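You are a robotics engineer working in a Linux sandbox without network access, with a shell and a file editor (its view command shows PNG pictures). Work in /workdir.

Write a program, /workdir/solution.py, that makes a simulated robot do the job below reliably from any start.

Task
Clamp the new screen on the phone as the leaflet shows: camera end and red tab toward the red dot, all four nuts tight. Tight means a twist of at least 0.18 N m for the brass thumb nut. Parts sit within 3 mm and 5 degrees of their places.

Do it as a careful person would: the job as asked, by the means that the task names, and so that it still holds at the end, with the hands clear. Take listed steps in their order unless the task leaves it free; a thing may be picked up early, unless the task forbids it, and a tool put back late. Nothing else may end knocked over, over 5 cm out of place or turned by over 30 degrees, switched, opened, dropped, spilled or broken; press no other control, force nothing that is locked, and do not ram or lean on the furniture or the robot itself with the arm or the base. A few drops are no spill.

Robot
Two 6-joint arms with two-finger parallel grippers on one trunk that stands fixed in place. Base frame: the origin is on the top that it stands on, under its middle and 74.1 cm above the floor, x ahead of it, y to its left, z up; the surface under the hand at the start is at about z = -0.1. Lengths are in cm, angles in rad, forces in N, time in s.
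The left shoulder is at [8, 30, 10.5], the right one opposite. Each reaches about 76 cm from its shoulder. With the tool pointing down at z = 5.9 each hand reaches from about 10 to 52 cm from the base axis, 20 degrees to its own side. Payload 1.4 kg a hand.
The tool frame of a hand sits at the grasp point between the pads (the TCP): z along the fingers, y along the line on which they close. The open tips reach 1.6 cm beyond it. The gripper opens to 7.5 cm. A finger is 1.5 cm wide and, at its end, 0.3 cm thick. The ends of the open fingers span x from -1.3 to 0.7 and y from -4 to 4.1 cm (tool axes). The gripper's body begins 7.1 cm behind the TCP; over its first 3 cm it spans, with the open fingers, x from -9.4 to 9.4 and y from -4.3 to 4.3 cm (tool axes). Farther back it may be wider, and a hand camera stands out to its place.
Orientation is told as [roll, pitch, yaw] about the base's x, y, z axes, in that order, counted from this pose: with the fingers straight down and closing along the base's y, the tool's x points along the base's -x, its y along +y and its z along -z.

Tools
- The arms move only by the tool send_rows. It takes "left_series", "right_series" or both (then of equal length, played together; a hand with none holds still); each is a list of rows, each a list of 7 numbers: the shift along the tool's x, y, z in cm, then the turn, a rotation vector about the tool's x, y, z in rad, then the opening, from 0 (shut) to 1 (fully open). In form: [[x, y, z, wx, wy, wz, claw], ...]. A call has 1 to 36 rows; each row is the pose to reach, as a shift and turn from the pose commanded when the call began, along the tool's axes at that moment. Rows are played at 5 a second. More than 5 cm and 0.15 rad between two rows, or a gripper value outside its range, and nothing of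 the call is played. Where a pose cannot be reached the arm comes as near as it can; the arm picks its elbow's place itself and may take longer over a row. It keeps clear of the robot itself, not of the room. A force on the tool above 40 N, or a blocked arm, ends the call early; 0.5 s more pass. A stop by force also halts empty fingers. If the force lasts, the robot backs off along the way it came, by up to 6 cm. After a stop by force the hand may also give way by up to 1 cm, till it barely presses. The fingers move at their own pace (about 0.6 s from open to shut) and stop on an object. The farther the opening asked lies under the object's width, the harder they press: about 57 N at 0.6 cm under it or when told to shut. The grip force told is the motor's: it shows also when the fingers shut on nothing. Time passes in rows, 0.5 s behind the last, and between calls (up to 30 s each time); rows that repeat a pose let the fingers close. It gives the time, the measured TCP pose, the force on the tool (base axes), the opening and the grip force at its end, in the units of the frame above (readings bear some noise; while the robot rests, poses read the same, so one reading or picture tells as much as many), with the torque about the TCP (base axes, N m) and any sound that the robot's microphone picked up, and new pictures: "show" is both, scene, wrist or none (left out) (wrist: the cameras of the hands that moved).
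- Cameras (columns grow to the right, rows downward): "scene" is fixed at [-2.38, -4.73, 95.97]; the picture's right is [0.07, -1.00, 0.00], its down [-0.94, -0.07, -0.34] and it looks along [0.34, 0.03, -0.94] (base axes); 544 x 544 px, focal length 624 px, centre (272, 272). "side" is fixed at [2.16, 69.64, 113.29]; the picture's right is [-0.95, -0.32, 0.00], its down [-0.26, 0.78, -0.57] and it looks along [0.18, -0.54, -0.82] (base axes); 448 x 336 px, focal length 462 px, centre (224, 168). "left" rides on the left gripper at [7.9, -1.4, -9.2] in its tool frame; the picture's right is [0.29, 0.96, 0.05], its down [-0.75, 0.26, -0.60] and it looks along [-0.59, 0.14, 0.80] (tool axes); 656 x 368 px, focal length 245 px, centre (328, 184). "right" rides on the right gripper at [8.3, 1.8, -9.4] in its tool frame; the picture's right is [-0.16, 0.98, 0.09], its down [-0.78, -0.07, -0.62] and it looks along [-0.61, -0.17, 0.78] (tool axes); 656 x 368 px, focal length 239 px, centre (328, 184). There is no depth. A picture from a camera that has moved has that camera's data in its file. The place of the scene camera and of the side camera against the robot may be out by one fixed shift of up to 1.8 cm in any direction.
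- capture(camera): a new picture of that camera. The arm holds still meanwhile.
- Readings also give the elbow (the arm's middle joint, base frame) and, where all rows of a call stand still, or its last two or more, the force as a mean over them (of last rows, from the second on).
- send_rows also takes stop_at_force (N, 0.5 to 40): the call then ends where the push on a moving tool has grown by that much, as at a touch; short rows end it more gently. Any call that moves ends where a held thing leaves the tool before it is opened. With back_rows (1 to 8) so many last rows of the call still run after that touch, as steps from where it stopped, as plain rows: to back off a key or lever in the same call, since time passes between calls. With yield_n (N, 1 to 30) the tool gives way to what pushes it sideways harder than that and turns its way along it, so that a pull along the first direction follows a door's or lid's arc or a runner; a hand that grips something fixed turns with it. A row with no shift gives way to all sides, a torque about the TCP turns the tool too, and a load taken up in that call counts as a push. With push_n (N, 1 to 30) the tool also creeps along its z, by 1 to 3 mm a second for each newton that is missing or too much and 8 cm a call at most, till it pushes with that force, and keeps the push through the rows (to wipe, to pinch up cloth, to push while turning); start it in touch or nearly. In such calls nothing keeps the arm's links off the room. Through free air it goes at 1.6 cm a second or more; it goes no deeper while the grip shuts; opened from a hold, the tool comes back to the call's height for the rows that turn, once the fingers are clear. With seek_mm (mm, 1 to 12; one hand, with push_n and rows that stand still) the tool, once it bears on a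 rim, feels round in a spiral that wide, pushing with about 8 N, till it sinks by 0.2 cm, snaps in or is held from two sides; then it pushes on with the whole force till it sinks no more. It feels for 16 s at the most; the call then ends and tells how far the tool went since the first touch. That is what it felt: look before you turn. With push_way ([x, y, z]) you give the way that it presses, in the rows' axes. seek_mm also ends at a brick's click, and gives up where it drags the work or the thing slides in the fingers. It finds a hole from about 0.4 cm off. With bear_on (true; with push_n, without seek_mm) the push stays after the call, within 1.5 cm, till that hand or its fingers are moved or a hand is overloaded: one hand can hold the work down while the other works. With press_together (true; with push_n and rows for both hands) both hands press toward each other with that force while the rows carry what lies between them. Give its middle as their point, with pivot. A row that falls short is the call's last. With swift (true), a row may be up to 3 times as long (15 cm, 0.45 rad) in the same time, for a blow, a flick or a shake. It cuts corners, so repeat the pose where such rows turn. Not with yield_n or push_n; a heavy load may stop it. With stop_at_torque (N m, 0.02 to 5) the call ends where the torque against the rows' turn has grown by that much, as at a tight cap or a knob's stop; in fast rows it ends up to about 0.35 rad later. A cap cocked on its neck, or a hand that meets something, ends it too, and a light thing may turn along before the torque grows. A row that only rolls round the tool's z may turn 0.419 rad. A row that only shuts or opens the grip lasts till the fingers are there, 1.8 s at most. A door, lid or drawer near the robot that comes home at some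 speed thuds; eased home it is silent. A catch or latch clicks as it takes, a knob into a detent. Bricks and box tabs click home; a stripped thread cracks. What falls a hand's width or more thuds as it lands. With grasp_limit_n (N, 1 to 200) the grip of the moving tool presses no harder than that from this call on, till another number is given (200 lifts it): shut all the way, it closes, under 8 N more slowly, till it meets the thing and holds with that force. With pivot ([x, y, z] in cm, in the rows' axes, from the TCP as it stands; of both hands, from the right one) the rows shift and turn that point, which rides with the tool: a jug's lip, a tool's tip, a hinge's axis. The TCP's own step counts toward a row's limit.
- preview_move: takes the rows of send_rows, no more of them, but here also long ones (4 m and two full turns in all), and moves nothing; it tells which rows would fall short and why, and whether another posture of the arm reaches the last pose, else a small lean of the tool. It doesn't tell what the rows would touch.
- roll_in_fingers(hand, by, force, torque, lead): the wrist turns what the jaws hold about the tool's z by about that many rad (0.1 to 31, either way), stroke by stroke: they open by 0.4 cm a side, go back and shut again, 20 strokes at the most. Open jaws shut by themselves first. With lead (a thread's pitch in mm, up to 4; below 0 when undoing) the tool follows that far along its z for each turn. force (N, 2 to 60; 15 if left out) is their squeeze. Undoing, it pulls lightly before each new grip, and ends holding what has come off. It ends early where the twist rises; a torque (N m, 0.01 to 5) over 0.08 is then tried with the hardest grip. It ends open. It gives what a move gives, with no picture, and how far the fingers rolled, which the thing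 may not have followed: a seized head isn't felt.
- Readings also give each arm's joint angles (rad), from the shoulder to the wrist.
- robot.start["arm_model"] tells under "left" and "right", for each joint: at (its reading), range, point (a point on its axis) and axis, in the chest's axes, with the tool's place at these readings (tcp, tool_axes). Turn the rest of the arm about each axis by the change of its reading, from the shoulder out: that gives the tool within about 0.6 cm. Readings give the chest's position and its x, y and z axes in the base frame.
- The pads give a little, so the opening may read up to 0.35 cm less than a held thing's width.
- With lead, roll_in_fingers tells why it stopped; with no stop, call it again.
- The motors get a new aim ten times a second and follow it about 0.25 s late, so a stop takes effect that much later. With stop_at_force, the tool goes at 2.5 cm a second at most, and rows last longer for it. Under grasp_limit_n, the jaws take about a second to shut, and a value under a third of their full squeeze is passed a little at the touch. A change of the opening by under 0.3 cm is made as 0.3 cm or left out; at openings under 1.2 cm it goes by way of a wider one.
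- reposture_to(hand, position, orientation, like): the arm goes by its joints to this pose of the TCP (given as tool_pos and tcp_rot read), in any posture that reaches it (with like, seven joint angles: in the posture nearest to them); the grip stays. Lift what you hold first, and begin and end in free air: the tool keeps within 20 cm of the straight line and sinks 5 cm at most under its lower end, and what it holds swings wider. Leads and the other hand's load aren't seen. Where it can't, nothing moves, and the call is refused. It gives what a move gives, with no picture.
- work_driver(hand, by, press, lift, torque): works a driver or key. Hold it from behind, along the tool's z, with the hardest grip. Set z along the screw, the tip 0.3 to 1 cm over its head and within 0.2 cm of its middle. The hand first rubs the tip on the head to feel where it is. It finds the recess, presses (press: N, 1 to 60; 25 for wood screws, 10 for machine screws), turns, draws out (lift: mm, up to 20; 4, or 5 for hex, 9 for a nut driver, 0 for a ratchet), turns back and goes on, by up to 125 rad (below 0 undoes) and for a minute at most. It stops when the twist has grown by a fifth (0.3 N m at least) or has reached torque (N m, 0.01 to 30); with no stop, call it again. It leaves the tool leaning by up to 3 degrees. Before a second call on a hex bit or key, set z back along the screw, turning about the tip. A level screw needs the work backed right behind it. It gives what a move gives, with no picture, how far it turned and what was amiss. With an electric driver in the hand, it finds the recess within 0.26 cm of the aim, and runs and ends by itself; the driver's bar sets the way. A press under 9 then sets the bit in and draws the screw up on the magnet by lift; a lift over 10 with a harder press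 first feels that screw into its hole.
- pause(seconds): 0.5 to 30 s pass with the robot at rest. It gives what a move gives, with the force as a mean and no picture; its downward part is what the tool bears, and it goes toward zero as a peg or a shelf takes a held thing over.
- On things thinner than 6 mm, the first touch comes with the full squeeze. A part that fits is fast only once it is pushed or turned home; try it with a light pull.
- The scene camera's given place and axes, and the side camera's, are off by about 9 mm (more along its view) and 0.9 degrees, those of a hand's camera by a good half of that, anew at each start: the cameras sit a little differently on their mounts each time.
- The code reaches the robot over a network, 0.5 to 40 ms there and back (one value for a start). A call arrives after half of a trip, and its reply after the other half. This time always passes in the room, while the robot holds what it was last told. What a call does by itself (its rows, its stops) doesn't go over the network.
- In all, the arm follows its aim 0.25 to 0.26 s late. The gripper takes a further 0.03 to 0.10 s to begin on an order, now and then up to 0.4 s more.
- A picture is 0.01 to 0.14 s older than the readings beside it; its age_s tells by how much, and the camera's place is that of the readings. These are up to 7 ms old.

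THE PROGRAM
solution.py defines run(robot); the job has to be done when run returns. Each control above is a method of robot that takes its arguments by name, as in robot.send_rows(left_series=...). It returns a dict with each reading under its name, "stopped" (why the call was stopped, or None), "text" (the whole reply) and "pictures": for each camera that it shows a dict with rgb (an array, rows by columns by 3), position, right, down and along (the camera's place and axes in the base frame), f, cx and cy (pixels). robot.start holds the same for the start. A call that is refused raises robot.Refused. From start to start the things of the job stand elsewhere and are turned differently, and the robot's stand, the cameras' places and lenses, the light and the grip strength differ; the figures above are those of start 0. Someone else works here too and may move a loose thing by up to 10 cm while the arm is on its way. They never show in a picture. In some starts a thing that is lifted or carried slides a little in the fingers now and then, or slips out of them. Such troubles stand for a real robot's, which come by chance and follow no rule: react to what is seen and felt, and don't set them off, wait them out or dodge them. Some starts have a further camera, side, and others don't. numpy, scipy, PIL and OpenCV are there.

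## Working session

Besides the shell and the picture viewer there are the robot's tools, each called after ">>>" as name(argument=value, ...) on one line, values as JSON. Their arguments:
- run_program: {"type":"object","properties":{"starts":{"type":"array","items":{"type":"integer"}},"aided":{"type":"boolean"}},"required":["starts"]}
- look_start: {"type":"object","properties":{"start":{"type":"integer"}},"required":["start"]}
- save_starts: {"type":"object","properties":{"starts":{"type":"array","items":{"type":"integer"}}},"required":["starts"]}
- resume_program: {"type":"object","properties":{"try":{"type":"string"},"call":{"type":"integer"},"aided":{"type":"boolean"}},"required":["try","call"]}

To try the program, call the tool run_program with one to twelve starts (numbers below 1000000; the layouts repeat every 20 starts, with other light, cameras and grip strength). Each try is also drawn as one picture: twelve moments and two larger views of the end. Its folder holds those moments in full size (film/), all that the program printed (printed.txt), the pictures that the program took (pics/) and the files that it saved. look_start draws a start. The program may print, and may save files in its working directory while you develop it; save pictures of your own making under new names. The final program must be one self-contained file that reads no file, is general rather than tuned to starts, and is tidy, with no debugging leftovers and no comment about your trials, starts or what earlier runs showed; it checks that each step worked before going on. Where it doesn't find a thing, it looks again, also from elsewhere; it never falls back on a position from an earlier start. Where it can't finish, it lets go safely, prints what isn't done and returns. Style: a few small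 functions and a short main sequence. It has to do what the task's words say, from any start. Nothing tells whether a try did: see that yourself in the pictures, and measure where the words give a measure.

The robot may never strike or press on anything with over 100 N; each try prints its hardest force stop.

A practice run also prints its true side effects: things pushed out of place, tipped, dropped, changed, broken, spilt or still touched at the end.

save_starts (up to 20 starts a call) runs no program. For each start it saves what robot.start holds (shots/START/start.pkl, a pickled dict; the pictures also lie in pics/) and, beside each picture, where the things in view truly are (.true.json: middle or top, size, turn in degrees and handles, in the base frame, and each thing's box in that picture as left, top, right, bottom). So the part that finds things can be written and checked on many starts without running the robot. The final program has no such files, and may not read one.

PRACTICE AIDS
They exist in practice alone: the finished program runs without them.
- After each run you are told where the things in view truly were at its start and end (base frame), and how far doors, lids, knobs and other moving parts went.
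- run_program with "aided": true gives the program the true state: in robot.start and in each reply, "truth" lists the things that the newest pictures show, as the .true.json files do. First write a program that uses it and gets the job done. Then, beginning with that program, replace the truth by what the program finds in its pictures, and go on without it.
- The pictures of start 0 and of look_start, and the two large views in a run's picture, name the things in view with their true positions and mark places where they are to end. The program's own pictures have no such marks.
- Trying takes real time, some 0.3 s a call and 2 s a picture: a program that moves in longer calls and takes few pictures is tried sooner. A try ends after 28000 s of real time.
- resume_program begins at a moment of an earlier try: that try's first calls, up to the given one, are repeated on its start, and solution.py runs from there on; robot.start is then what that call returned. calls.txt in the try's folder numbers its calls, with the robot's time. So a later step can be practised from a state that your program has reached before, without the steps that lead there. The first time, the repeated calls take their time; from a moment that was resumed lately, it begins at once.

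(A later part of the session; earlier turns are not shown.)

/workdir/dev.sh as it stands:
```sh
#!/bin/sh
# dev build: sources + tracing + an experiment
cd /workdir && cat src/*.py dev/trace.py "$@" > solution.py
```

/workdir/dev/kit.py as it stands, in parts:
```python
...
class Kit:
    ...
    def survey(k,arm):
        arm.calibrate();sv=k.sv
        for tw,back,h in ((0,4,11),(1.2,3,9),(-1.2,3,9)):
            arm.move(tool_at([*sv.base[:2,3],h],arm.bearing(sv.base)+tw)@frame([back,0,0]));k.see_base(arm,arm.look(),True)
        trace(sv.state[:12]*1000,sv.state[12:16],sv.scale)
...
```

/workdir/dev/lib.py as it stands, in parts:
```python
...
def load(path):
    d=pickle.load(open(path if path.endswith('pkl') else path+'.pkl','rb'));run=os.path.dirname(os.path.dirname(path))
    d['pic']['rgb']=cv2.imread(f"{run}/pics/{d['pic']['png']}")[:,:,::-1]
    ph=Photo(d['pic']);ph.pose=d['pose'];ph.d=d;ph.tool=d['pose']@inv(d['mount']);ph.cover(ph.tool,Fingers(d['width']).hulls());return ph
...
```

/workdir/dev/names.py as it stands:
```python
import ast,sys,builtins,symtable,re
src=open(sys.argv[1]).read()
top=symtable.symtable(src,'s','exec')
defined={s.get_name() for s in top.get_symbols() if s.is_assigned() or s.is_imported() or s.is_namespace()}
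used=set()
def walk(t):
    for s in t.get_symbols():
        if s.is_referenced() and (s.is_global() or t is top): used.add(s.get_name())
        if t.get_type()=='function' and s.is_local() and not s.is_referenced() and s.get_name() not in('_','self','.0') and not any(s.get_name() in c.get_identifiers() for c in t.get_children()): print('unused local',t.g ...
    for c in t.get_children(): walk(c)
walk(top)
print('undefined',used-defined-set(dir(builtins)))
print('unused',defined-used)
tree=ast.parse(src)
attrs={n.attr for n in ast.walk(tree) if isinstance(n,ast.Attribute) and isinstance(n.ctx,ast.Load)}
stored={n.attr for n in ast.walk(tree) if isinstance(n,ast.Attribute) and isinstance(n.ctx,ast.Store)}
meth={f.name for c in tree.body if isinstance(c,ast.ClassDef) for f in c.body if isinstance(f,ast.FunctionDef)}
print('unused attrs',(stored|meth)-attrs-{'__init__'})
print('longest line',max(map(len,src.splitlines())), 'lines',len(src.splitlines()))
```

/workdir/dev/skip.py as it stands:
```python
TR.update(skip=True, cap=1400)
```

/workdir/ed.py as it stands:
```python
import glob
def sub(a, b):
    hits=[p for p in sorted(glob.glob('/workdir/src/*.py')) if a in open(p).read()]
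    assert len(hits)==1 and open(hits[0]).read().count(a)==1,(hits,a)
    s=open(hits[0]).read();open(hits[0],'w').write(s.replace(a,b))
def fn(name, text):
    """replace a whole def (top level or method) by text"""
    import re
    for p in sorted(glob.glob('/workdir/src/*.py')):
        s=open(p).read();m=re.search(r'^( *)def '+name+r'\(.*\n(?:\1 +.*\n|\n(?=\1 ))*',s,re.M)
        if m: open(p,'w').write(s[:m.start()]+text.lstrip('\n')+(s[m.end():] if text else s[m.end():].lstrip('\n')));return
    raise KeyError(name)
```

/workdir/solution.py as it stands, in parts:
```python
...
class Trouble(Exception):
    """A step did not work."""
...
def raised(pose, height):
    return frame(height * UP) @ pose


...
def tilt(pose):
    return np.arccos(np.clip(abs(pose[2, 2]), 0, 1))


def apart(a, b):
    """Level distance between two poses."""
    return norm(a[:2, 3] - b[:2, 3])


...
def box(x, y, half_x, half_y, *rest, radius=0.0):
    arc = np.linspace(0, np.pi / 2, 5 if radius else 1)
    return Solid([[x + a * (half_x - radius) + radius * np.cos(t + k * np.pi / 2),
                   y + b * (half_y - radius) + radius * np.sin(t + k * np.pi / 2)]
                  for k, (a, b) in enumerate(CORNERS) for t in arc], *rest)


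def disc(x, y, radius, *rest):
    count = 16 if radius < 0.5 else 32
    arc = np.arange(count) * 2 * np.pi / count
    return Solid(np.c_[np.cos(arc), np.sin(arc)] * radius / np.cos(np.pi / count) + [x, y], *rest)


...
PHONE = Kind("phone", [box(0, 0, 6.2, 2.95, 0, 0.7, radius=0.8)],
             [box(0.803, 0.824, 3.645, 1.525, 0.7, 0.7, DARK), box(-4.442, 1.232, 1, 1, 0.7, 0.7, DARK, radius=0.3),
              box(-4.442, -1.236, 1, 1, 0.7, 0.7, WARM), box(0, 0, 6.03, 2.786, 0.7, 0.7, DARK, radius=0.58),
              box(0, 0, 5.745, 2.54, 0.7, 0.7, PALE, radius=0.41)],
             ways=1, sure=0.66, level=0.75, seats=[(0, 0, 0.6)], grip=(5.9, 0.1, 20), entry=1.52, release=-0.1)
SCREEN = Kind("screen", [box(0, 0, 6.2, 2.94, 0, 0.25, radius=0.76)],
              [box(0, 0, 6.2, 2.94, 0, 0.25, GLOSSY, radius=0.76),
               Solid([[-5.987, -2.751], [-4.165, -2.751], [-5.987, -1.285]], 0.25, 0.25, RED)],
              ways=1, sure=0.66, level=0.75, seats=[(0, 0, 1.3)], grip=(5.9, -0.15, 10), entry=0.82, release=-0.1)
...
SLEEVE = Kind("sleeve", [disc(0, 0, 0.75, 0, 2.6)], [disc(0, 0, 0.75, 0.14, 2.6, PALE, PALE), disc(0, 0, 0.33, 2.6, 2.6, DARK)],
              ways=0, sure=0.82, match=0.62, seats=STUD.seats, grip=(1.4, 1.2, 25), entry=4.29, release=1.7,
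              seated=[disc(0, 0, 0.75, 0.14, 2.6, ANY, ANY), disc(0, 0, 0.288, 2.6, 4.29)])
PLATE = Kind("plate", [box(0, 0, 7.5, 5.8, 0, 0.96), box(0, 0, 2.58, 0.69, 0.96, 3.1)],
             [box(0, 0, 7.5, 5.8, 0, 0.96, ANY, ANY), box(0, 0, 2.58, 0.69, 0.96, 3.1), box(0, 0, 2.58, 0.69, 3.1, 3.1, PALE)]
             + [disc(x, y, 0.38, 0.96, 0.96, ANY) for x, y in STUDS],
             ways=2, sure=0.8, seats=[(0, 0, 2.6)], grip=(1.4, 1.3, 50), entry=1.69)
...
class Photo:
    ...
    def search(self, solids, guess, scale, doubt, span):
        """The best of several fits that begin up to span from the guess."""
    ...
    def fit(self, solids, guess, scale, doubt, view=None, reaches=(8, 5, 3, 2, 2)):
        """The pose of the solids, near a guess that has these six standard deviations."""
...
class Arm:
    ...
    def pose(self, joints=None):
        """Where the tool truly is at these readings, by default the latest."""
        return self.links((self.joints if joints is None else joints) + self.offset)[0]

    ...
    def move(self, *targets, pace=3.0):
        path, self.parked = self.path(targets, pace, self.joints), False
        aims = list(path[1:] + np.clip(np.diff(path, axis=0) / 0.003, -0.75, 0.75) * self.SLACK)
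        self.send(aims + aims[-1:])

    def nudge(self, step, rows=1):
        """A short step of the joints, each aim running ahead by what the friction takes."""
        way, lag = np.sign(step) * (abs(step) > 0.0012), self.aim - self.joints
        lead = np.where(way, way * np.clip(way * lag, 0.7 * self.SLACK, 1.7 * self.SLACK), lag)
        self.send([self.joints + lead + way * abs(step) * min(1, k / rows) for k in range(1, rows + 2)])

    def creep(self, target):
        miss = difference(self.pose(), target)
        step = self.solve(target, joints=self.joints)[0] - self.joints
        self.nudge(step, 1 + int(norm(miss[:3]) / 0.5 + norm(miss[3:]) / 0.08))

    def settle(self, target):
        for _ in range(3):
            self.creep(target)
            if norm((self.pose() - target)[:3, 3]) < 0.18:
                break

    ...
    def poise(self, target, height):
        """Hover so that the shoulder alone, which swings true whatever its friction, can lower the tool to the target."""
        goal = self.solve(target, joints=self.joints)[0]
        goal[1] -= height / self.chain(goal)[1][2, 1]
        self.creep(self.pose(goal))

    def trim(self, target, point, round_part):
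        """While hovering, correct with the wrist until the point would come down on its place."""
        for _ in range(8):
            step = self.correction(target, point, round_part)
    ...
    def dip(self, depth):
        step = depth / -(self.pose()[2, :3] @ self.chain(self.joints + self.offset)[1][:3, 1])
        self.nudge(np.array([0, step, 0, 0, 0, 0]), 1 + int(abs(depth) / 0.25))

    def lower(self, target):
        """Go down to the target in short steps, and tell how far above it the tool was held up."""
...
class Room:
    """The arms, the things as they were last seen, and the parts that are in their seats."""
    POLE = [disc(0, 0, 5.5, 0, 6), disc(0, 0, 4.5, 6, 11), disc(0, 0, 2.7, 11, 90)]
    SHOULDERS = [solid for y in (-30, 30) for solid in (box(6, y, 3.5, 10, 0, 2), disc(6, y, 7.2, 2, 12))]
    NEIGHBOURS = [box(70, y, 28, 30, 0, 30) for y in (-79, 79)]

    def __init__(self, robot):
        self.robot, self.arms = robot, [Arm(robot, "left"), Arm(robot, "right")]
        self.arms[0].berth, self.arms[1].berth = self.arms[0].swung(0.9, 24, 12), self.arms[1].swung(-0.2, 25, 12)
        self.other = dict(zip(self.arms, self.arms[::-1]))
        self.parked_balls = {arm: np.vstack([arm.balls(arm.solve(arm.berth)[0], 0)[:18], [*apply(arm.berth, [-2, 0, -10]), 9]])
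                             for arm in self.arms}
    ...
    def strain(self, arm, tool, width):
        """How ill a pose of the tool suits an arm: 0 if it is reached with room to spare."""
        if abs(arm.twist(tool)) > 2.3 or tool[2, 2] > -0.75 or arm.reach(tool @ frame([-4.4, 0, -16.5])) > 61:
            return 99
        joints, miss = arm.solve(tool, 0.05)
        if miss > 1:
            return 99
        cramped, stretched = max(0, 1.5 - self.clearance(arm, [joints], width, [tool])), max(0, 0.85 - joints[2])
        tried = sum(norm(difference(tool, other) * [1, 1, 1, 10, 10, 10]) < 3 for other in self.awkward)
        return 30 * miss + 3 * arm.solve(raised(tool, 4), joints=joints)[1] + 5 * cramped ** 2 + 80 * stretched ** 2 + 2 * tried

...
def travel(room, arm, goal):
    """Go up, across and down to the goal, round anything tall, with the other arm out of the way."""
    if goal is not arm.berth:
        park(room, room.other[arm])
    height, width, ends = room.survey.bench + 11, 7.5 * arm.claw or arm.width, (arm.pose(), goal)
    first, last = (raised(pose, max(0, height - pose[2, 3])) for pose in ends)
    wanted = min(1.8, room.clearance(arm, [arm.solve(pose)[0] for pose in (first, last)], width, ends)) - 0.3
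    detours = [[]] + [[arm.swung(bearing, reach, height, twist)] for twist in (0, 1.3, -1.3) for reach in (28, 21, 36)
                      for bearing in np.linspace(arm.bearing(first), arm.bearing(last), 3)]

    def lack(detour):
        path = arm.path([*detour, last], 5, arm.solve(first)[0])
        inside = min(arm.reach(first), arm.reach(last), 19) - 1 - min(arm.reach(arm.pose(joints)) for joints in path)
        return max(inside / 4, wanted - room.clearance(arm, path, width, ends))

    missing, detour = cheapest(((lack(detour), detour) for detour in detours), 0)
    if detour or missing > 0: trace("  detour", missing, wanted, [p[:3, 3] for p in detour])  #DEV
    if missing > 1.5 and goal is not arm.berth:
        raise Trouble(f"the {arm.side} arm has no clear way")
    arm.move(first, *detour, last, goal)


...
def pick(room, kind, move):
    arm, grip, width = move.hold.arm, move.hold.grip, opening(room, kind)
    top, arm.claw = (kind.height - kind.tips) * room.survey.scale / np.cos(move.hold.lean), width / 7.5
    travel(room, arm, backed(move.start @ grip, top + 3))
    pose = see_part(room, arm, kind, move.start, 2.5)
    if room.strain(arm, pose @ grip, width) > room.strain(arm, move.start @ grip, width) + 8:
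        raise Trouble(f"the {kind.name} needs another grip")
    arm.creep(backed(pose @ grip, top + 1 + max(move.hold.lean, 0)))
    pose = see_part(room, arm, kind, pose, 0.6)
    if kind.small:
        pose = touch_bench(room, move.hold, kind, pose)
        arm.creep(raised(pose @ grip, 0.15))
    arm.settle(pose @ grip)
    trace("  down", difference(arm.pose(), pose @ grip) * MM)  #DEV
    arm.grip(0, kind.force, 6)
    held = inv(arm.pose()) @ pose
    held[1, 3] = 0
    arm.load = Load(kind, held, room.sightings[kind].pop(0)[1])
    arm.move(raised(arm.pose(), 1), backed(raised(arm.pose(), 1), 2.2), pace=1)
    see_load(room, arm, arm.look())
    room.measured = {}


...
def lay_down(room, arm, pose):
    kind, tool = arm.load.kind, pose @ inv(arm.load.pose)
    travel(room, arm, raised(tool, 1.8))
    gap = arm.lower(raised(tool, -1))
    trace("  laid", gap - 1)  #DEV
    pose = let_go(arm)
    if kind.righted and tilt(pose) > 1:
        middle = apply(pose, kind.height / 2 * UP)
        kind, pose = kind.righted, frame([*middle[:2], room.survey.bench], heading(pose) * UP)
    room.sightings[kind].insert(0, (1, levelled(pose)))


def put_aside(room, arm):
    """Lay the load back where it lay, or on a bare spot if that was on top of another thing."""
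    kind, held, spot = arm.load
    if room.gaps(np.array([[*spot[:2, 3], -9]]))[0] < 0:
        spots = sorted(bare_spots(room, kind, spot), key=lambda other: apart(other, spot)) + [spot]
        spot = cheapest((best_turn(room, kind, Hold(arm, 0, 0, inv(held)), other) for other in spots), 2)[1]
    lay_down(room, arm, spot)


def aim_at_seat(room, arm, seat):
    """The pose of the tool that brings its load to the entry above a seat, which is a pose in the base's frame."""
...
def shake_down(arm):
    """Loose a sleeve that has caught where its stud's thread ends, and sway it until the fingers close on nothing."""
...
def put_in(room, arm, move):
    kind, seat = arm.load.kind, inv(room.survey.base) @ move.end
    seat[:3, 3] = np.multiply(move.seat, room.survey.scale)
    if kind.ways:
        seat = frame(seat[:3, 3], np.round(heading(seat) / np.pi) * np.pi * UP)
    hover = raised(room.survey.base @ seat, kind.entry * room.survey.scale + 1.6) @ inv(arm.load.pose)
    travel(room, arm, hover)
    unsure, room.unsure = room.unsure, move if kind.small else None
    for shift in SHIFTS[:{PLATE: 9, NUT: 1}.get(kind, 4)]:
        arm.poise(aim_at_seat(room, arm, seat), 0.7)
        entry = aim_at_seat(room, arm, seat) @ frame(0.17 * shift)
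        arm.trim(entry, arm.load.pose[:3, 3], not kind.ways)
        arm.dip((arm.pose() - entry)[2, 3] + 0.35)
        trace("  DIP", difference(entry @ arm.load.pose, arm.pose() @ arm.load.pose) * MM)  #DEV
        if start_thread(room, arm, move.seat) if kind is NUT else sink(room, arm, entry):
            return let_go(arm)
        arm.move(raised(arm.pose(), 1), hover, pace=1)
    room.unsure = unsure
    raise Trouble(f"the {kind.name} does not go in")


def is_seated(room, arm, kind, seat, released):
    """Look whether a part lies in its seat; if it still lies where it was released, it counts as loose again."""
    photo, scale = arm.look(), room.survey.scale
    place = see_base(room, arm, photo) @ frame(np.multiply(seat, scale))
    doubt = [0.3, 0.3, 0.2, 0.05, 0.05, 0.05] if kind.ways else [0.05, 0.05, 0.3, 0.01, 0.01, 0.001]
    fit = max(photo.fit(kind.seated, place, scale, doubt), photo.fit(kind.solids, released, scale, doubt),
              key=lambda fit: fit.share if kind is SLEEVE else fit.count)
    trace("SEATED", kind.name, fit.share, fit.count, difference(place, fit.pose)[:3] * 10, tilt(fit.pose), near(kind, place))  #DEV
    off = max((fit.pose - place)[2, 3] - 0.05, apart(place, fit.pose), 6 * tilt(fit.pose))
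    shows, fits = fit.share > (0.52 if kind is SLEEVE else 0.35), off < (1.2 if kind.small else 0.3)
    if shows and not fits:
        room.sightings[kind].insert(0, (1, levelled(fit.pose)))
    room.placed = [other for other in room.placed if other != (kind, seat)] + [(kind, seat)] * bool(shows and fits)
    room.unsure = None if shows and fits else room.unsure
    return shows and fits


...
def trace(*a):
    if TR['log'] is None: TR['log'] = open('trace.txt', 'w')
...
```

```bash
cd /workdir && cp -r src old/src_035 && cat > /tmp/e.py <<'E'
from ed import *
sub("""        self.creep(self.pose(goal))
""","""        self.creep(self.pose(goal))
        sag = height - (self.pose() - target)[2, 3]
        if sag > 0.25:
            self.dip(-sag)
""")
sub("""    def nudge(self, step, rows=1):""","""    def check_free(self):
        if abs(self.aim - self.joints).max() > 0.1:
            raise Trouble(f"something holds the {self.side} arm back")

    def nudge(self, step, rows=1):""")
sub("(box(6, y, 3.5, 10, 0, 2), disc(6, y, 7.2, 2, 12))","(box(6, y, 4.2, 11.3, 0, 5.6), disc(6, y, 7.2, 2, 12))")
sub("+ 2 * tried","+ 3 * tried ** 2")
sub("""    height, width, ends = room.survey.bench + 11, 7.5 * arm.claw or arm.width, (arm.pose(), goal)
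""","""    sag = 4 if arm.load and arm.load.kind is PLATE else 0
    height, width, ends = room.survey.bench + 11 + sag, 7.5 * arm.claw or arm.width, (arm.pose(), goal)
""")
sub("""    arm.move(first, *detour, last, goal)
""","""    arm.move(first, first, *detour, last, goal)
    arm.check_free()
""")
sub("""    arm.settle(pose @ grip)
""","""    elif kind is SCREEN and apart(pose, room.survey.base) < 2.5:     # leave the phone under it alone
        grip = raised(grip, 0.15)
    arm.settle(pose @ grip)
    arm.check_free()
""")
sub("""    gap = arm.lower(raised(tool, -1))
    trace("  laid", gap - 1)  #DEV
""","""    arm.lower(raised(tool, -1))
    trace("  laid", (arm.pose() - tool)[2, 3])  #DEV
""")
sub('''or on a bare spot if that was on top of another thing."""''','''or on a bare spot if that was on or close beside another thing."""''')
sub("""-9]]))[0] < 0:
        spots""","""-9]]))[0] < 5 * kind.small:
        spots""")
fn("sink",'''
def sink(room, arm, entry, seat):
    """Lower the load from the entry. Tell whether it went in."""
    kind = arm.load.kind
    depth = kind.entry * room.survey.scale - kind.release
    target = raised(entry, -depth)
    target[:2, 3] = arm.pose()[:2, 3]
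    gap = arm.lower(target)
    trace("  sink", gap, depth)  #DEV
    if kind is SLEEVE and 0.25 < gap < depth - 0.8:
        shake_down(arm)
    if kind in (PHONE, SCREEN):         # one end may have stayed on a guide
        place = aim_at_seat(room, arm, seat) @ arm.load.pose
        lie = inv(place) @ arm.pose() @ arm.load.pose
        trace("  LIE", kind.name, lie[2, 3], 6 * tilt(lie))  #DEV
        return lie[2, 3] + 6 * tilt(lie) < -0.3 * kind.entry
    return gap < max(0.6, depth - 0.8)
''')
sub("else sink(room, arm, entry):","else sink(room, arm, entry, seat):")
sub("kind.entry * room.survey.scale + 1.6) @","kind.entry * room.survey.scale + (2.4 if kind is PLATE else 1.6)) @")
sub("off = max((fit.pose - place)[2, 3] - 0.05,","off = max(abs((fit.pose - place)[2, 3] - 0.05),")
E
PYTHONPATH=. python3 /tmp/e.py && ./dev.sh dev/skip.py && python3 dev/names.py solution.py; cat runs/03[15]*/trace.txt runs/029*/trace.txt | grep SEATED | sed -E 's/ +/ /g; s/\[ /[/g' | python3 -c "
import sys,re,numpy as np
from collections import defaultdict
D=defaultdict(list)
for l in sys.stdin:
    m=re.search(r'SEATED (\w+) (\S+) (\d+) \[([^\]]*)\] (\S+)',l)
    D[m[1]].append([float(m[2]),*map(float,m[4].split()),float(m[5])*60])
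np.set_printoptions(precision=2,suppress=True)
for k,v in D.items():
    v=np.array(v);print(k,len(v),'share',np.percentile(v[:,0],[0,5,50]),'dz',np.percentile(v[:,3],[0,3,10,50,90,97,100]),'tilt',np.percentile(v[:,4],[50,90,97]))
"
```

```text
unused local turns pose
unused local edges corner
unused local box x
unused local box y
unused local box half_x
unused local box half_y
unused local box arc
unused local edges eye
unused local slide ray
unused local sweep score
unused local rows claw
unused local rows origin
unused local nudge lead
unused local assembly shown
unused local gaps local
unused local clearance width
unused local resting kind
unused local get_bearings twist
unused local holds height
unused local true name
undefined set()
unused {'time', 'run'}
unused attrs {'__getattr__'}
longest line 248 lines 1505
phone 31 share [0.89 0.89 0.94] dz [0.99 1.26 1.39 1.58 1.99 2.31 2.65] tilt [0.24 0.48 0.67]
screen 34 share [0.67 0.7  0.86] dz [-6.63 -0.27  0.03  0.53  3.1   4.11  5.28] tilt [0.39 2.08 3.44]
pad 30 share [0.65 0.82 0.91] dz [-6.34 -0.6   0.38  0.92  2.13  2.64  2.81] tilt [0.45 1.45 1.99]
sleeve 126 share [0.16 0.27 0.62] dz [-2.33 -1.69 -1.15  0.13  1.26 26.5  31.89] tilt [0.18 0.42 0.51]
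plate 26 share [0.63 0.7  0.81] dz [-0.14 -0.04  0.    0.26  0.52  0.82  1.13] tilt [0.24 0.45 0.58]
nut 165 share [0.5  0.66 0.83] dz [-0.97 -0.27  0.68  5.76  7.45  8.61  9.8 ] tilt [0.36 0.84 1.08]
```

>>> run_program(starts=[69,70,83,81,84,85,87,90,91,92,96,97], aided=true)

```text
start 69: the program ran to its end; ended at 732 s after 759 calls; force stops 0; side effects: none; picture: runs/039_start69/film.png
truly, at the start (base frame, cm): press base middle [26.0, 14.0, 2.8], turned -78.0 degrees; screenless phone middle [22.3, 32.7, 1.6], turned -161.0 degrees; red-tabbed screen middle [18.7, 42.5, 1.4], turned -175.0 degrees; orange press pad middle [33.4, 43.1, 0.3], turned -90.0 degrees; press plate middle [40.4, 18.9, 1.5], turned -78.0 degrees; white stop sleeve middle [14.3, -9.5, 1.2], turned 15.0 degrees; white stop sleeve middle [43.5, 3.3, 1.2], turned 138.0 degrees; white stop sleeve middle [32.4, -14.5, 1.2], turned -86.0 degrees; white stop sleeve middle [14.5, 0.7, 1.2], turned -175.0 degrees; brass thumb nut middle [11.0, 16.0, 0.5], turned 170.0 degrees; brass thumb nut middle [10.2, -14.3, 0.5], turned -98.0 degrees; brass thumb nut middle [35.6, -0.8, 0.5], turned -41.0 degrees; brass thumb nut middle [28.3, -10.9, 0.5], turned -176.0 degrees; screen press leaflet middle [57.2, 22.5, 13.0], turned -78.0 degrees; charge gauge middle [17.1, 57.7, 1.1], turned -78.0 degrees; lamp lens middle [32.4, 66.7, 0.3], turned -108.0 degrees
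truly, at the end (base frame, cm): press base middle [26.0, 14.0, 2.8], turned -78.0 degrees; screenless phone middle [26.0, 13.9, 2.3], turned -78.0 degrees; red-tabbed screen middle [25.9, 13.9, 2.8], turned -78.0 degrees; orange press pad middle [25.9, 14.0, 3.5], turned -78.0 degrees; press plate middle [26.0, 14.0, 5.7], turned -78.0 degrees; white stop sleeve middle [29.6, 20.1, 2.6], turned 110.0 degrees; white stop sleeve middle [31.8, 9.7, 2.6], turned 53.0 degrees; white stop sleeve middle [22.2, 7.7, 2.6], turned 47.0 degrees; white stop sleeve middle [20.1, 18.2, 2.6], turned -81.0 degrees; brass thumb nut middle [31.9, 9.8, 6.4], turned 98.0 degrees; brass thumb nut middle [22.3, 7.7, 6.4], turned 165.0 degrees; brass thumb nut middle [29.7, 20.2, 6.4], turned -137.0 degrees; brass thumb nut middle [20.1, 18.2, 6.4], turned 28.0 degrees; charge gauge middle [17.1, 57.7, 1.1], turned -78.0 degrees; green button middle [22.1, 59.8, 0.3], turned -31.0 degrees; corner guard middle [11.4, 58.2, 0.8], turned -74.0 degrees
Trying again, as the sleeve is not where it was.
The screen is clamped and all four nuts are tight.

start 70: the program ran to its end; ended at 968 s after 972 calls; force stops 0; side effects: none; picture: runs/039_start70/film.png
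truly, at the start (base frame, cm): press base middle [25.0, -4.6, 3.0], turned -104.0 degrees; screenless phone middle [29.4, 11.2, 1.8], turned 164.0 degrees; red-tabbed screen middle [29.9, 21.7, 1.6], turned 171.0 degrees; orange press pad middle [40.4, 14.9, 0.5], turned -98.0 degrees; press plate middle [39.2, -11.8, 1.7], turned -104.0 degrees; white stop sleeve middle [15.4, -32.7, 1.3], turned 5.0 degrees; white stop sleeve middle [36.9, -33.6, 1.3], turned 31.0 degrees; white stop sleeve middle [28.2, -24.9, 1.3], turned 56.0 degrees; white stop sleeve middle [13.7, -0.3, 1.3], turned -3.0 degrees; brass thumb nut middle [2.9, -15.9, 0.7], turned -145.0 degrees; brass thumb nut middle [7.2, -9.1, 0.7], turned -58.0 degrees; brass thumb nut middle [18.7, -36.6, 0.7], turned 7.0 degrees; brass thumb nut middle [38.1, 2.4, 0.7], turned 4.0 degrees; charge gauge middle [35.1, 36.7, 1.4], turned -102.0 degrees; green button middle [48.7, 34.6, 0.4], turned -73.0 degrees; red fuse middle [36.2, 42.1, 1.4], turned -102.0 degrees
truly, at the end (base frame, cm): press base middle [25.0, -4.6, 3.0], turned -104.0 degrees; screenless phone middle [25.0, -4.6, 2.5], turned -104.0 degrees; red-tabbed screen middle [25.0, -4.5, 3.0], turned -104.0 degrees; orange press pad middle [25.0, -4.5, 3.6], turned -104.0 degrees; press plate middle [25.0, -4.6, 5.9], turned -103.0 degrees; white stop sleeve middle [21.5, 1.7, 2.8], turned 54.0 degrees; white stop sleeve middle [28.4, -10.9, 2.8], turned -149.0 degrees; white stop sleeve middle [31.0, -0.6, 2.8], turned -14.0 degrees; white stop sleeve middle [19.0, -8.6, 2.8], turned 79.0 degrees; brass thumb nut middle [28.5, -10.9, 6.5], turned 79.0 degrees; brass thumb nut middle [21.5, 1.7, 6.5], turned -167.0 degrees; brass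 thumb nut middle [31.0, -0.6, 6.5], turned 38.0 degrees; brass thumb nut middle [19.0, -8.5, 6.5], turned -117.0 degrees; corner guard middle [27.9, 42.4, 1.0], turned -63.0 degrees; corner guard middle [32.1, 43.8, 1.0], turned -85.0 degrees; charging board middle [37.4, 48.1, 1.9], turned -102.0 degrees
Trying again, as the screen is not held well.
Trying again, as the screen is not held well.
Trying again, as the left arm was stopped (stopped in row 15 (left hand): the held thing left the tool; the commanded pose is now the measured one).
Trying again, as the sleeve needs another grip.
Trying again, as the nut does not go in.
Trying again, as the left arm was stopped (out of reach).
Trying again, as the left arm was stopped (out of reach).
Trying again, as the left arm was stopped (out of reach).
The screen is clamped and all four nuts are tight.

start 83: the program ran to its end; ended at 689 s after 604 calls; force stops 0; side effects: none; picture: runs/039_start83/film.png
truly, at the start (base frame, cm): press base middle [26.0, 5.3, 2.8], turned 3.0 degrees; screenless phone middle [31.1, 18.4, 1.6], turned 167.0 degrees; red-tabbed screen middle [31.8, 27.7, 1.4], turned 178.0 degrees; orange press pad middle [41.6, 29.5, 0.3], turned -89.0 degrees; press plate middle [44.8, 3.3, 1.4], turned -88.0 degrees; white stop sleeve middle [44.4, -7.7, 1.1], turned 171.0 degrees; white stop sleeve middle [42.9, 14.9, 1.1], turned 130.0 degrees; white stop sleeve middle [25.5, -16.9, 1.1], turned -153.0 degrees; white stop sleeve middle [39.0, -23.2, 1.1], turned -105.0 degrees; brass thumb nut middle [12.0, -17.7, 0.4], turned 29.0 degrees; brass thumb nut middle [20.2, 16.1, 0.4], turned 121.0 degrees; brass thumb nut middle [32.7, -7.5, 0.4], turned 79.0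 degrees; brass thumb nut middle [26.5, -6.4, 0.4], turned -107.0 degrees; green button middle [37.0, 45.4, 0.2], turned -40.0 degrees; torch block middle [44.3, 45.2, 0.5], turned 149.0 degrees; charge gauge middle [32.1, 45.9, 1.1], turned -91.0 degrees
truly, at the end (base frame, cm): press base middle [26.0, 5.3, 2.8], turned 3.0 degrees; screenless phone middle [26.1, 5.3, 2.3], turned 3.0 degrees; red-tabbed screen middle [26.0, 5.2, 2.8], turned 3.0 degrees; orange press pad middle [25.9, 5.3, 3.4], turned 3.0 degrees; press plate middle [25.9, 5.3, 5.7], turned 3.0 degrees; white stop sleeve middle [31.6, 0.6, 2.6], turned -102.0 degrees; white stop sleeve middle [31.1, 10.4, 2.6], turned -149.0 degrees; white stop sleeve middle [21.0, 0.0, 2.6], turned 141.0 degrees; brass thumb nut middle [20.9, 0.0, 6.4], turned -34.0 degrees; brass thumb nut middle [31.1, 10.5, 6.4], turned -91.0 degrees; brass thumb nut middle [31.7, 0.6, 6.4], turned -2.0 degrees; brass thumb nut middle [20.4, 9.9, 6.4], turned 150.0 degrees; corner guard middle [26.7, 49.2, 0.7], turned -60.0 degrees; corner guard middle [21.4, 56.2, 0.7], turned -77.0 degrees; corner guard middle [27.4, 43.6, 0.7], turned -47.0 degrees; charge gauge middle [32.1, 45.9, 1.1], turned -91.0 degrees
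Trying again, as the right arm was stopped (stopped in row 4 (right hand): the held thing left the tool; the commanded pose is now the measured one).
The screen is clamped and all four nuts are tight.

start 81: the program ran to its end; ended at 897 s after 909 calls; force stops 0; side effects: none; picture: runs/039_start81/film.png
truly, at the start (base frame, cm): press base middle [31.4, 12.2, 2.4], turned -77.0 degrees; screenless phone middle [27.2, 28.8, 1.3], turned -167.0 degrees; red-tabbed screen middle [22.9, 37.0, 1.1], turned 167.0 degrees; orange press pad middle [43.4, 33.6, -0.1], turned -95.0 degrees; press plate middle [45.6, 16.2, 1.1], turned 103.0 degrees; white stop sleeve middle [24.4, -7.0, 0.8], turned -97.0 degrees; white stop sleeve middle [14.6, -1.1, 0.8], turned -116.0 degrees; white stop sleeve middle [30.9, -11.8, 0.8], turned -110.0 degrees; white stop sleeve middle [21.2, 0.8, 0.8], turned -34.0 degrees; brass thumb nut middle [13.3, -22.8, 0.1], turned -146.0 degrees; brass thumb nut middle [15.3, 8.8, 0.1], turned -155.0 degrees; brass thumb nut middle [26.6, -19.6, 0.1], turned -22.0 degrees; brass thumb nut middle [41.3, -6.4, 0.1], turned -29.0 degrees; screen press leaflet middle [62.7, 17.6, 12.1], turned -79.0 degrees; charge gauge middle [23.1, 53.3, 0.8], turned -79.0 degrees; torch block middle [27.3, 57.0, 0.2], turned 167.0 degrees
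truly, at the end (base frame, cm): press base middle [31.4, 12.2, 2.4], turned -77.0 degrees; screenless phone middle [31.4, 12.2, 1.9], turned -77.0 degrees; red-tabbed screen middle [31.4, 12.2, 2.3], turned -77.0 degrees; orange press pad middle [31.3, 12.3, 3.0], turned -78.0 degrees; press plate middle [31.5, 12.2, 5.2], turned 103.0 degrees; white stop sleeve middle [28.0, 6.2, 2.2], turned -176.0 degrees; white stop sleeve middle [34.8, 18.3, 2.2], turned -149.0 degrees; white stop sleeve middle [37.1, 8.2, 2.2], turned 147.0 degrees; white stop sleeve middle [25.6, 16.2, 2.2], turned -88.0 degrees; brass thumb nut middle [25.7, 16.2, 5.9], turned -176.0 degrees; brass thumb nut middle [37.1, 8.2, 5.9], turned 117.0 degrees; brass thumb nut middle [27.9, 6.2, 5.9], turned -111.0 degrees; brass thumb nut middle [34.9, 18.3, 5.9], turned 107.0 degrees; charge gauge middle [23.2, 53.3, 0.8], turned -77.0 degrees; corner guard middle [17.5, 55.9, 0.4], turned -36.0 degrees; corner guard middle [11.1, 50.7, 0.4], turned -90.0 degrees
Trying again, as the phone is not where it was.
Trying again, as the pad is not held well.
Trying again, as the pad is not where it was.
The screen is clamped and all four nuts are tight.

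start 84: the program ran to its end; ended at 623 s after 490 calls; force stops 0; side effects: none; picture: runs/039_start84/film.png
truly, at the start (base frame, cm): press base middle [18.8, 11.7, 1.9], turned 155.0 degrees; screenless phone middle [26.7, 25.3, 1.0], turned 172.0 degrees; red-tabbed screen middle [27.3, 34.0, 0.8], turned 164.0 degrees; orange press pad middle [36.6, 28.0, -0.3], turned -92.0 degrees; press plate middle [40.6, 6.9, 0.7], turned -93.0 degrees; white stop sleeve middle [32.8, -0.5, 0.4], turned -89.0 degrees; white stop sleeve middle [15.4, -8.2, 0.4], turned 61.0 degrees; white stop sleeve middle [28.5, -9.2, 0.4], turned -157.0 degrees; white stop sleeve middle [22.3, -10.5, 0.4], turned 89.0 degrees; brass thumb nut middle [30.2, -16.6, -0.2], turned -91.0 degrees; brass thumb nut middle [38.5, -5.9, -0.2], turned 18.0 degrees; brass thumb nut middle [27.2, -4.9, -0.2], turned 44.0 degrees; brass thumb nut middle [33.8, -11.7, -0.2], turned 31.0 degrees; green button middle [35.7, 45.5, -0.3], turned -91.0 degrees; torch block middle [36.4, 50.6, 0.0], turned 144.0 degrees; screen press leaflet middle [57.4, 6.8, 12.4], turned -93.0 degrees
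truly, at the end (base frame, cm): press base middle [18.7, 11.7, 1.9], turned 155.0 degrees; screenless phone middle [18.7, 11.7, 1.4], turned 154.0 degrees; red-tabbed screen middle [18.7, 11.7, 1.8], turned 155.0 degrees; orange press pad middle [18.7, 11.7, 2.4], turned -25.0 degrees; press plate middle [18.7, 11.6, 4.4], turned -25.0 degrees; white stop sleeve middle [21.1, 5.9, 1.7], turned -142.0 degrees; white stop sleeve middle [24.7, 13.5, 1.7], turned 163.0 degrees; white stop sleeve middle [16.4, 17.6, 1.7], turned -58.0 degrees; white stop sleeve middle [12.7, 9.8, 1.7], turned 47.0 degrees; brass thumb nut middle [12.7, 9.8, 5.1], turned -142.0 degrees; brass thumb nut middle [24.8, 13.5, 5.0], turned -4.0 degrees; brass thumb nut middle [21.1, 5.8, 5.0], turned -65.0 degrees; brass thumb nut middle [16.4, 17.5, 5.0], turned 31.0 degrees; corner guard middle [24.1, 47.4, 0.2], turned -92.0 degrees; corner guard middle [22.4, 53.3, 0.2], turned -151.0 degrees; charge gauge middle [27.9, 51.4, 0.5], turned -93.0 degrees
The screen is clamped and all four nuts are tight.

start 85: the program ran to its end; ended at 796 s after 678 calls; force stops 0; side effects: none; picture: runs/039_start85/film.png
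truly, at the start (base frame, cm): press base middle [24.9, 3.8, 2.2], turned 16.0 degrees; screenless phone middle [24.4, 22.9, 1.2], turned -178.0 degrees; red-tabbed screen middle [20.0, 30.7, 1.0], turned -163.0 degrees; orange press pad middle [35.2, 30.2, -0.1], turned -67.0 degrees; press plate middle [42.8, 6.2, 1.0], turned -78.0 degrees; white stop sleeve middle [25.7, -28.3, 0.7], turned -138.0 degrees; white stop sleeve middle [40.4, 17.7, 0.7], turned -92.0 degrees; white stop sleeve middle [39.6, -15.4, 0.7], turned -94.0 degrees; white stop sleeve middle [48.3, -18.2, 0.7], turned 38.0 degrees; brass thumb nut middle [40.5, -22.7, 0.0], turned -53.0 degrees; brass thumb nut middle [19.7, -11.9, 0.0], turned 107.0 degrees; brass thumb nut middle [12.2, -4.1, 0.0], turned 113.0 degrees; brass thumb nut middle [31.0, -4.6, 0.0], turned -174.0 degrees; screen press leaflet middle [59.0, 12.8, 11.7], turned -79.0 degrees; lamp lens middle [38.1, 56.4, -0.1], turned -123.0 degrees; charging board middle [17.8, 58.2, 1.3], turned -78.0 degrees
truly, at the end (base frame, cm): press base middle [24.9, 3.8, 2.2], turned 15.0 degrees; screenless phone middle [24.9, 3.8, 1.7], turned 16.0 degrees; red-tabbed screen middle [25.0, 3.8, 2.2], turned 16.0 degrees; orange press pad middle [24.9, 3.7, 2.8], turned 15.0 degrees; press plate middle [24.9, 3.8, 5.0], turned 16.0 degrees; white stop sleeve middle [21.4, -2.0, 2.1], turned -147.0 degrees; brass thumb nut middle [31.0, 0.7, 5.6], turned -136.0 degrees; brass thumb nut middle [18.9, 6.9, 5.6], turned 31.0 degrees; brass thumb nut middle [21.3, -2.0, 5.6], turned -35.0 degrees; brass thumb nut middle [28.5, 9.6, 5.6], turned 96.0 degrees; charge gauge middle [20.2, 46.8, 0.7], turned -78.0 degrees; green button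 middle [25.3, 48.0, -0.2], turned -60.0 degrees; charging board middle [17.8, 58.2, 1.3], turned -78.0 degrees; torch block middle [26.2, 52.2, 0.2], turned 161.0 degrees; lamp lens middle [38.1, 56.4, -0.1], turned -123.0 degrees; power bank shell middle [12.5, 76.5, 1.4], turned -78.0 degrees
Trying again, as the left arm was stopped (out of reach).
Trying again, as the sleeve does not go in.
Trying again, as the nut does not go in.
The screen is clamped and all four nuts are tight.

start 87: the program ran to its end; ended at 579 s after 480 calls; force stops 0; side effects: none; picture: runs/039_start87/film.png
truly, at the start (base frame, cm): press base middle [29.5, -9.8, 2.4], turned 162.0 degrees; screenless phone middle [35.2, 19.0, 1.3], turned 157.0 degrees; red-tabbed screen middle [32.3, 30.0, 1.1], turned 179.0 degrees; orange press pad middle [48.2, 26.5, -0.1], turned -101.0 degrees; press plate middle [45.9, 2.5, 1.1], turned -100.0 degrees; white stop sleeve middle [23.8, -23.1, 0.8], turned -166.0 degrees; white stop sleeve middle [30.8, 3.5, 0.8], turned 14.0 degrees; white stop sleeve middle [21.6, 14.8, 0.8], turned -146.0 degrees; white stop sleeve middle [52.3, 13.6, 0.8], turned 144.0 degrees; brass thumb nut middle [41.9, -16.6, 0.1], turned 92.0 degrees; brass thumb nut middle [18.9, -25.8, 0.1], turned -142.0 degrees; brass thumb nut middle [37.8, -28.6, 0.1], turned 179.0 degrees; brass thumb nut middle [39.3, -21.6, 0.1], turned -39.0 degrees; charge gauge middle [36.9, 46.0, 0.8], turned -95.0 degrees; corner guard middle [32.5, 44.9, 0.5], turned -120.0 degrees; green button middle [49.6, 44.1, -0.1], turned -100.0 degrees
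truly, at the end (base frame, cm): press base middle [29.5, -9.7, 2.4], turned 161.0 degrees; screenless phone middle [29.5, -9.7, 1.8], turned 161.0 degrees; red-tabbed screen middle [29.5, -9.7, 2.3], turned 161.0 degrees; orange press pad middle [29.5, -9.9, 3.0], turned 161.0 degrees; press plate middle [29.4, -9.7, 5.2], turned -18.0 degrees; white stop sleeve middle [32.7, -15.8, 2.2], turned 145.0 degrees; white stop sleeve middle [35.9, -6.9, 2.2], turned -70.0 degrees; white stop sleeve middle [23.1, -12.5, 2.2], turned 94.0 degrees; white stop sleeve middle [26.0, -3.6, 2.2], turned 84.0 degrees; brass thumb nut middle [26.1, -3.6, 5.9], turned 1.0 degrees; brass thumb nut middle [23.1, -12.6, 5.9], turned 173.0 degrees; brass thumb nut middle [35.8, -6.9, 5.9], turned 88.0 degrees; brass thumb nut middle [32.8, -15.9, 5.9], turned -114.0 degrees; corner guard middle [23.4, 54.8, 0.5], turned -89.0 degrees; corner guard middle [32.5, 44.9, 0.5], turned -120.0 degrees; charge gauge middle [36.9, 46.0, 0.8], turned -95.0 degrees
The screen is clamped and all four nuts are tight.

start 90: the program ran to its end; ended at 763 s after 794 calls; force stops 0; side effects: none; picture: runs/039_start90/film.png
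truly, at the start (base frame, cm): press base middle [25.0, -4.6, 3.0], turned -104.0 degrees; screenless phone middle [29.4, 11.2, 1.8], turned 164.0 degrees; red-tabbed screen middle [29.9, 21.7, 1.6], turned 171.0 degrees; orange press pad middle [40.4, 14.9, 0.5], turned -98.0 degrees; press plate middle [39.2, -11.8, 1.7], turned -104.0 degrees; white stop sleeve middle [15.4, -32.7, 1.3], turned 5.0 degrees; white stop sleeve middle [36.9, -33.6, 1.3], turned 31.0 degrees; white stop sleeve middle [28.2, -24.9, 1.3], turned 56.0 degrees; white stop sleeve middle [13.7, -0.3, 1.3], turned -3.0 degrees; brass thumb nut middle [2.9, -15.9, 0.7], turned -145.0 degrees; brass thumb nut middle [7.2, -9.1, 0.7], turned -58.0 degrees; brass thumb nut middle [18.7, -36.6, 0.7], turned 7.0 degrees; brass thumb nut middle [38.1, 2.4, 0.7], turned 4.0 degrees; charge gauge middle [35.1, 36.7, 1.4], turned -102.0 degrees; green button middle [48.7, 34.6, 0.4], turned -73.0 degrees; corner guard middle [29.6, 34.4, 1.0], turned -141.0 degrees
truly, at the end (base frame, cm): press base middle [25.0, -4.6, 3.0], turned -104.0 degrees; screenless phone middle [25.0, -4.6, 2.5], turned -103.0 degrees; red-tabbed screen middle [25.0, -4.6, 3.0], turned -104.0 degrees; orange press pad middle [25.0, -4.5, 3.6], turned -104.0 degrees; press plate middle [24.9, -4.6, 5.9], turned -104.0 degrees; white stop sleeve middle [31.0, -0.6, 2.8], turned 40.0 degrees; white stop sleeve middle [21.6, 1.7, 2.8], turned -34.0 degrees; white stop sleeve middle [28.6, -10.8, 2.8], turned -155.0 degrees; white stop sleeve middle [19.0, -8.6, 2.8], turned 58.0 degrees; brass thumb nut middle [31.0, -0.6, 6.5], turned 96.0 degrees; brass thumb nut middle [19.1, -8.6, 6.5], turned -171.0 degrees;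 brass thumb nut middle [28.5, -10.9, 6.5], turned -11.0 degrees; brass thumb nut middle [21.6, 1.7, 6.5], turned -124.0 degrees; corner guard middle [27.9, 42.4, 1.0], turned -63.0 degrees; corner guard middle [32.1, 43.8, 1.0], turned -85.0 degrees; charging board middle [37.4, 48.1, 1.9], turned -102.0 degrees
Trying again, as the right arm was stopped (out of reach).
Trying again, as the sleeve is not where it was.
Trying again, as the sleeve needs another grip.
Trying again, as the nut does not go in.
The screen is clamped and all four nuts are tight.

start 91: the program ran to its end; ended at 651 s after 582 calls; force stops 0; side effects: none; picture: runs/039_start91/film.png
truly, at the start (base frame, cm): press base middle [23.0, -10.5, 2.2], turned -12.0 degrees; screenless phone middle [30.4, 11.1, 1.0], turned 167.0 degrees; red-tabbed screen middle [32.5, 18.7, 0.8], turned 173.0 degrees; orange press pad middle [48.0, 14.4, -0.3], turned -95.0 degrees; press plate middle [44.3, -5.9, 0.8], turned 84.0 degrees; white stop sleeve middle [39.4, -19.7, 0.5], turned 82.0 degrees; white stop sleeve middle [3.7, -15.4, 0.5], turned 46.0 degrees; white stop sleeve middle [36.2, -26.9, 0.5], turned -46.0 degrees; white stop sleeve middle [16.7, 4.9, 0.5], turned 141.0 degrees; brass thumb nut middle [36.4, -22.8, -0.2], turned -82.0 degrees; brass thumb nut middle [30.1, -26.3, -0.2], turned -172.0 degrees; brass thumb nut middle [31.2, -37.2, -0.2], turned 167.0 degrees; brass thumb nut middle [24.6, -27.7, -0.2], turned -152.0 degrees; charge gauge middle [34.8, 34.8, 0.6], turned -96.0 degrees; green button middle [48.2, 32.1, -0.4], turned -98.0 degrees; red fuse middle [35.4, 40.7, 0.6], turned -96.0 degrees
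truly, at the end (base frame, cm): press base middle [23.0, -10.6, 2.2], turned -12.0 degrees; screenless phone middle [23.1, -10.6, 1.6], turned -12.0 degrees; red-tabbed screen middle [23.0, -10.6, 2.1], turned -13.0 degrees; orange press pad middle [23.0, -10.4, 2.8], turned -12.0 degrees; press plate middle [22.9, -10.6, 5.0], turned -12.0 degrees; white stop sleeve middle [16.8, -14.2, 2.0], turned 26.0 degrees; white stop sleeve middle [19.0, -4.6, 2.0], turned 145.0 degrees; white stop sleeve middle [27.1, -16.4, 2.0], turned 30.0 degrees; white stop sleeve middle [29.2, -6.9, 2.0], turned 7.0 degrees; brass thumb nut middle [29.2, -6.9, 5.5], turned 173.0 degrees; brass thumb nut middle [16.8, -14.2, 5.5], turned 127.0 degrees; brass thumb nut middle [27.2, -16.4, 5.5], turned 115.0 degrees; brass thumb nut middle [18.9, -4.7, 5.5], turned 146.0 degrees; corner guard middle [31.7, 38.9, 0.1], turned -75.0 degrees; charging board middle [36.1, 47.1, 1.2], turned -96.0 degrees; corner guard middle [23.9, 33.3, 0.1], turned -137.0 degrees
Trying again, as the right arm was stopped (stopped in row 4 (right hand): the held thing left the tool; the commanded pose is now the measured one).
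Trying again, as the screen needs another grip.
The screen is clamped and all four nuts are tight.

start 92: the program ran to its end; ended at 742 s after 636 calls; force stops 0; side effects: none; picture: runs/039_start92/film.png
truly, at the start (base frame, cm): press base middle [22.1, -10.2, 2.6], turned -75.0 degrees; screenless phone middle [28.7, 21.4, 1.6], turned 170.0 degrees; red-tabbed screen middle [28.7, 30.8, 1.3], turned 173.0 degrees; orange press pad middle [45.2, 26.5, 0.2], turned -110.0 degrees; press plate middle [43.0, 4.3, 1.3], turned -90.0 degrees; white stop sleeve middle [8.9, -17.1, 1.0], turned -138.0 degrees; white stop sleeve middle [31.4, -6.5, 1.0], turned -106.0 degrees; white stop sleeve middle [30.8, 13.0, 1.0], turned 153.0 degrees; white stop sleeve middle [36.2, 14.5, 1.0], turned -35.0 degrees; brass thumb nut middle [13.0, -23.3, 0.4], turned -21.0 degrees; brass thumb nut middle [45.1, -30.0, 0.4], turned -138.0 degrees; brass thumb nut middle [17.4, -27.8, 0.4], turned 125.0 degrees; brass thumb nut middle [33.0, -23.8, 0.4], turned -43.0 degrees; green button middle [37.1, 41.1, 0.2], turned -102.0 degrees; charge gauge middle [29.7, 45.9, 1.1], turned -89.0 degrees; torch block middle [40.2, 51.0, 0.5], turned -137.0 degrees
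truly, at the end (base frame, cm): press base middle [22.1, -10.3, 2.6], turned -75.0 degrees; red-tabbed screen middle [22.1, -10.2, 2.5], turned -75.0 degrees; orange press pad middle [22.1, -10.4, 3.2], turned 105.0 degrees; press plate middle [22.0, -10.2, 5.3], turned -75.0 degrees; white stop sleeve middle [27.9, -13.9, 2.4], turned 99.0 degrees; white stop sleeve middle [25.2, -4.3, 2.4], turned 173.0 degrees; white stop sleeve middle [19.0, -16.2, 2.4], turned -18.0 degrees; brass thumb nut middle [16.4, -6.6, 5.8], turned -78.0 degrees; brass thumb nut middle [19.0, -16.3, 5.8], turned 144.0 degrees; brass thumb nut middle [27.9, -13.9, 5.8], turned 74.0 degrees; brass thumb nut middle [25.3, -4.2, 5.8], turned -134.0 degrees; corner guard middle [17.0, 49.3, 0.7], turned -34.0 degrees; corner guard middle [20.4, 42.1, 0.7], turned -128.0 degrees; corner guard middle [25.4, 52.7, 0.7], turned -55.0 degrees; charge gauge middle [29.7, 45.9, 1.1], turned -89.0 degrees; charging board middle [29.6, 57.6, 1.6], turned -89.0 degrees
Trying again, as the sleeve is not where it was.
Trying again, as the nut does not go in.
The screen is clamped and all four nuts are tight.

start 96: the program ran to its end; ended at 759 s after 655 calls; force stops 0; side effects: none; picture: runs/039_start96/film.png
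truly, at the start (base frame, cm): press base middle [27.0, 7.2, 2.1], turned -88.0 degrees; screenless phone middle [27.3, 22.1, 1.1], turned -175.0 degrees; red-tabbed screen middle [25.6, 32.6, 0.9], turned -148.0 degrees; orange press pad middle [38.0, 33.7, -0.3], turned -96.0 degrees; press plate middle [41.8, 9.6, 0.8], turned -90.0 degrees; white stop sleeve middle [13.9, 2.3, 0.5], turned 145.0 degrees; white stop sleeve middle [42.0, 23.4, 0.5], turned 2.0 degrees; white stop sleeve middle [27.8, -10.1, 0.5], turned -7.0 degrees; white stop sleeve middle [33.1, -8.4, 0.5], turned 109.0 degrees; brass thumb nut middle [35.7, -12.9, -0.1], turned 146.0 degrees; brass thumb nut middle [12.7, 15.5, -0.1], turned 106.0 degrees; brass thumb nut middle [27.6, -16.5, -0.1], turned -159.0 degrees; brass thumb nut middle [19.0, -20.5, -0.1], turned 87.0 degrees; green button middle [31.0, 47.3, -0.3], turned -44.0 degrees; charge gauge middle [25.3, 47.9, 0.7], turned -85.0 degrees; torch block middle [28.6, 53.2, 0.1], turned -160.0 degrees
truly, at the end (base frame, cm): press base middle [27.1, 7.2, 2.1], turned -88.0 degrees; screenless phone middle [27.1, 7.2, 1.6], turned -88.0 degrees; red-tabbed screen middle [27.0, 7.2, 2.0], turned -88.0 degrees; orange press pad middle [27.2, 7.2, 2.7], turned -89.0 degrees; press plate middle [27.1, 7.3, 4.8], turned -88.0 degrees; white stop sleeve middle [22.4, 12.0, 1.9], turned 80.0 degrees; white stop sleeve middle [31.4, 12.3, 1.9], turned 115.0 degrees; white stop sleeve middle [31.8, 2.4, 1.9], turned 89.0 degrees; white stop sleeve middle [22.6, 2.1, 1.9], turned 48.0 degrees; brass thumb nut middle [22.6, 2.1, 5.4], turned 56.0 degrees; brass thumb nut middle [22.4, 12.0, 5.4], turned 46.0 degrees; brass thumb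 nut middle [31.8, 2.4, 5.4], turned 110.0 degrees; brass thumb nut middle [31.5, 12.3, 5.4], turned 48.0 degrees; charge gauge middle [25.3, 47.9, 0.7], turned -85.0 degrees; corner guard middle [20.4, 51.4, 0.2], turned -71.0 degrees; red fuse middle [24.8, 53.5, 0.7], turned -85.0 degrees
Trying again, as the left arm was stopped (stopped in row 11 (left hand): the held thing left the tool; the commanded pose is now the measured one).
Trying again, as the left arm was stopped (stopped in row 5 (left hand): the held thing left the tool; the commanded pose is now the measured one).
The screen is clamped and all four nuts are tight.

start 97: the program ran to its end; ended at 583 s after 509 calls; force stops 0; side effects: none; picture: runs/039_start97/film.png
truly, at the start (base frame, cm): press base middle [17.2, -2.1, 2.1], turned 14.0 degrees; screenless phone middle [27.9, 13.2, 1.0], turned 179.0 degrees; red-tabbed screen middle [26.5, 23.5, 0.7], turned -176.0 degrees; orange press pad middle [40.7, 17.3, -0.4], turned -80.0 degrees; press plate middle [39.8, -1.1, 0.8], turned -52.0 degrees; white stop sleeve middle [13.7, -21.7, 0.5], turned 74.0 degrees; white stop sleeve middle [35.4, -15.7, 0.5], turned -49.0 degrees; white stop sleeve middle [25.7, -33.5, 0.5], turned -175.0 degrees; white stop sleeve middle [18.8, -19.0, 0.5], turned 19.0 degrees; brass thumb nut middle [25.7, -24.2, -0.2], turned 142.0 degrees; brass thumb nut middle [32.0, -20.3, -0.2], turned 110.0 degrees; brass thumb nut middle [47.3, -28.9, -0.2], turned -77.0 degrees; brass thumb nut middle [41.7, -24.2, -0.2], turned -100.0 degrees; green button middle [35.1, 33.6, -0.4], turned -43.0 degrees; charge gauge middle [25.5, 39.4, 0.5], turned -83.0 degrees; torch block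 middle [32.0, 48.5, -0.1], turned 161.0 degrees
truly, at the end (base frame, cm): press base middle [17.2, -2.1, 2.1], turned 14.0 degrees; screenless phone middle [17.2, -2.1, 1.5], turned 14.0 degrees; red-tabbed screen middle [17.2, -2.1, 2.0], turned 14.0 degrees; orange press pad middle [17.2, -2.1, 2.7], turned 13.0 degrees; press plate middle [17.2, -2.2, 4.9], turned 14.0 degrees; white stop sleeve middle [21.1, 3.7, 1.9], turned 61.0 degrees; white stop sleeve middle [13.3, -8.0, 1.9], turned -75.0 degrees; white stop sleeve middle [23.4, -5.5, 1.9], turned -22.0 degrees; white stop sleeve middle [11.0, 1.2, 1.9], turned 126.0 degrees; brass thumb nut middle [21.1, 3.7, 5.4], turned 67.0 degrees; brass thumb nut middle [13.3, -7.9, 5.4], turned 36.0 degrees; brass thumb nut middle [11.1, 1.3, 5.4], turned 23.0 degrees; brass thumb nut middle [23.4, -5.5, 5.4], turned -177.0 degrees; corner guard middle [18.1, 46.5, 0.1], turned -77.0 degrees; charging board middle [24.1, 50.8, 1.0], turned -83.0 degrees; red fuse middle [24.8, 44.8, 0.5], turned -83.0 degrees
Trying again, as the sleeve needs another grip.
Trying again, as the nut is not where it was.
Trying again, as the nut is not where it was.
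Trying again, as the nut is not where it was.
Trying again, as the nut is not where it was.
The screen is clamped and all four nuts are tight.
```

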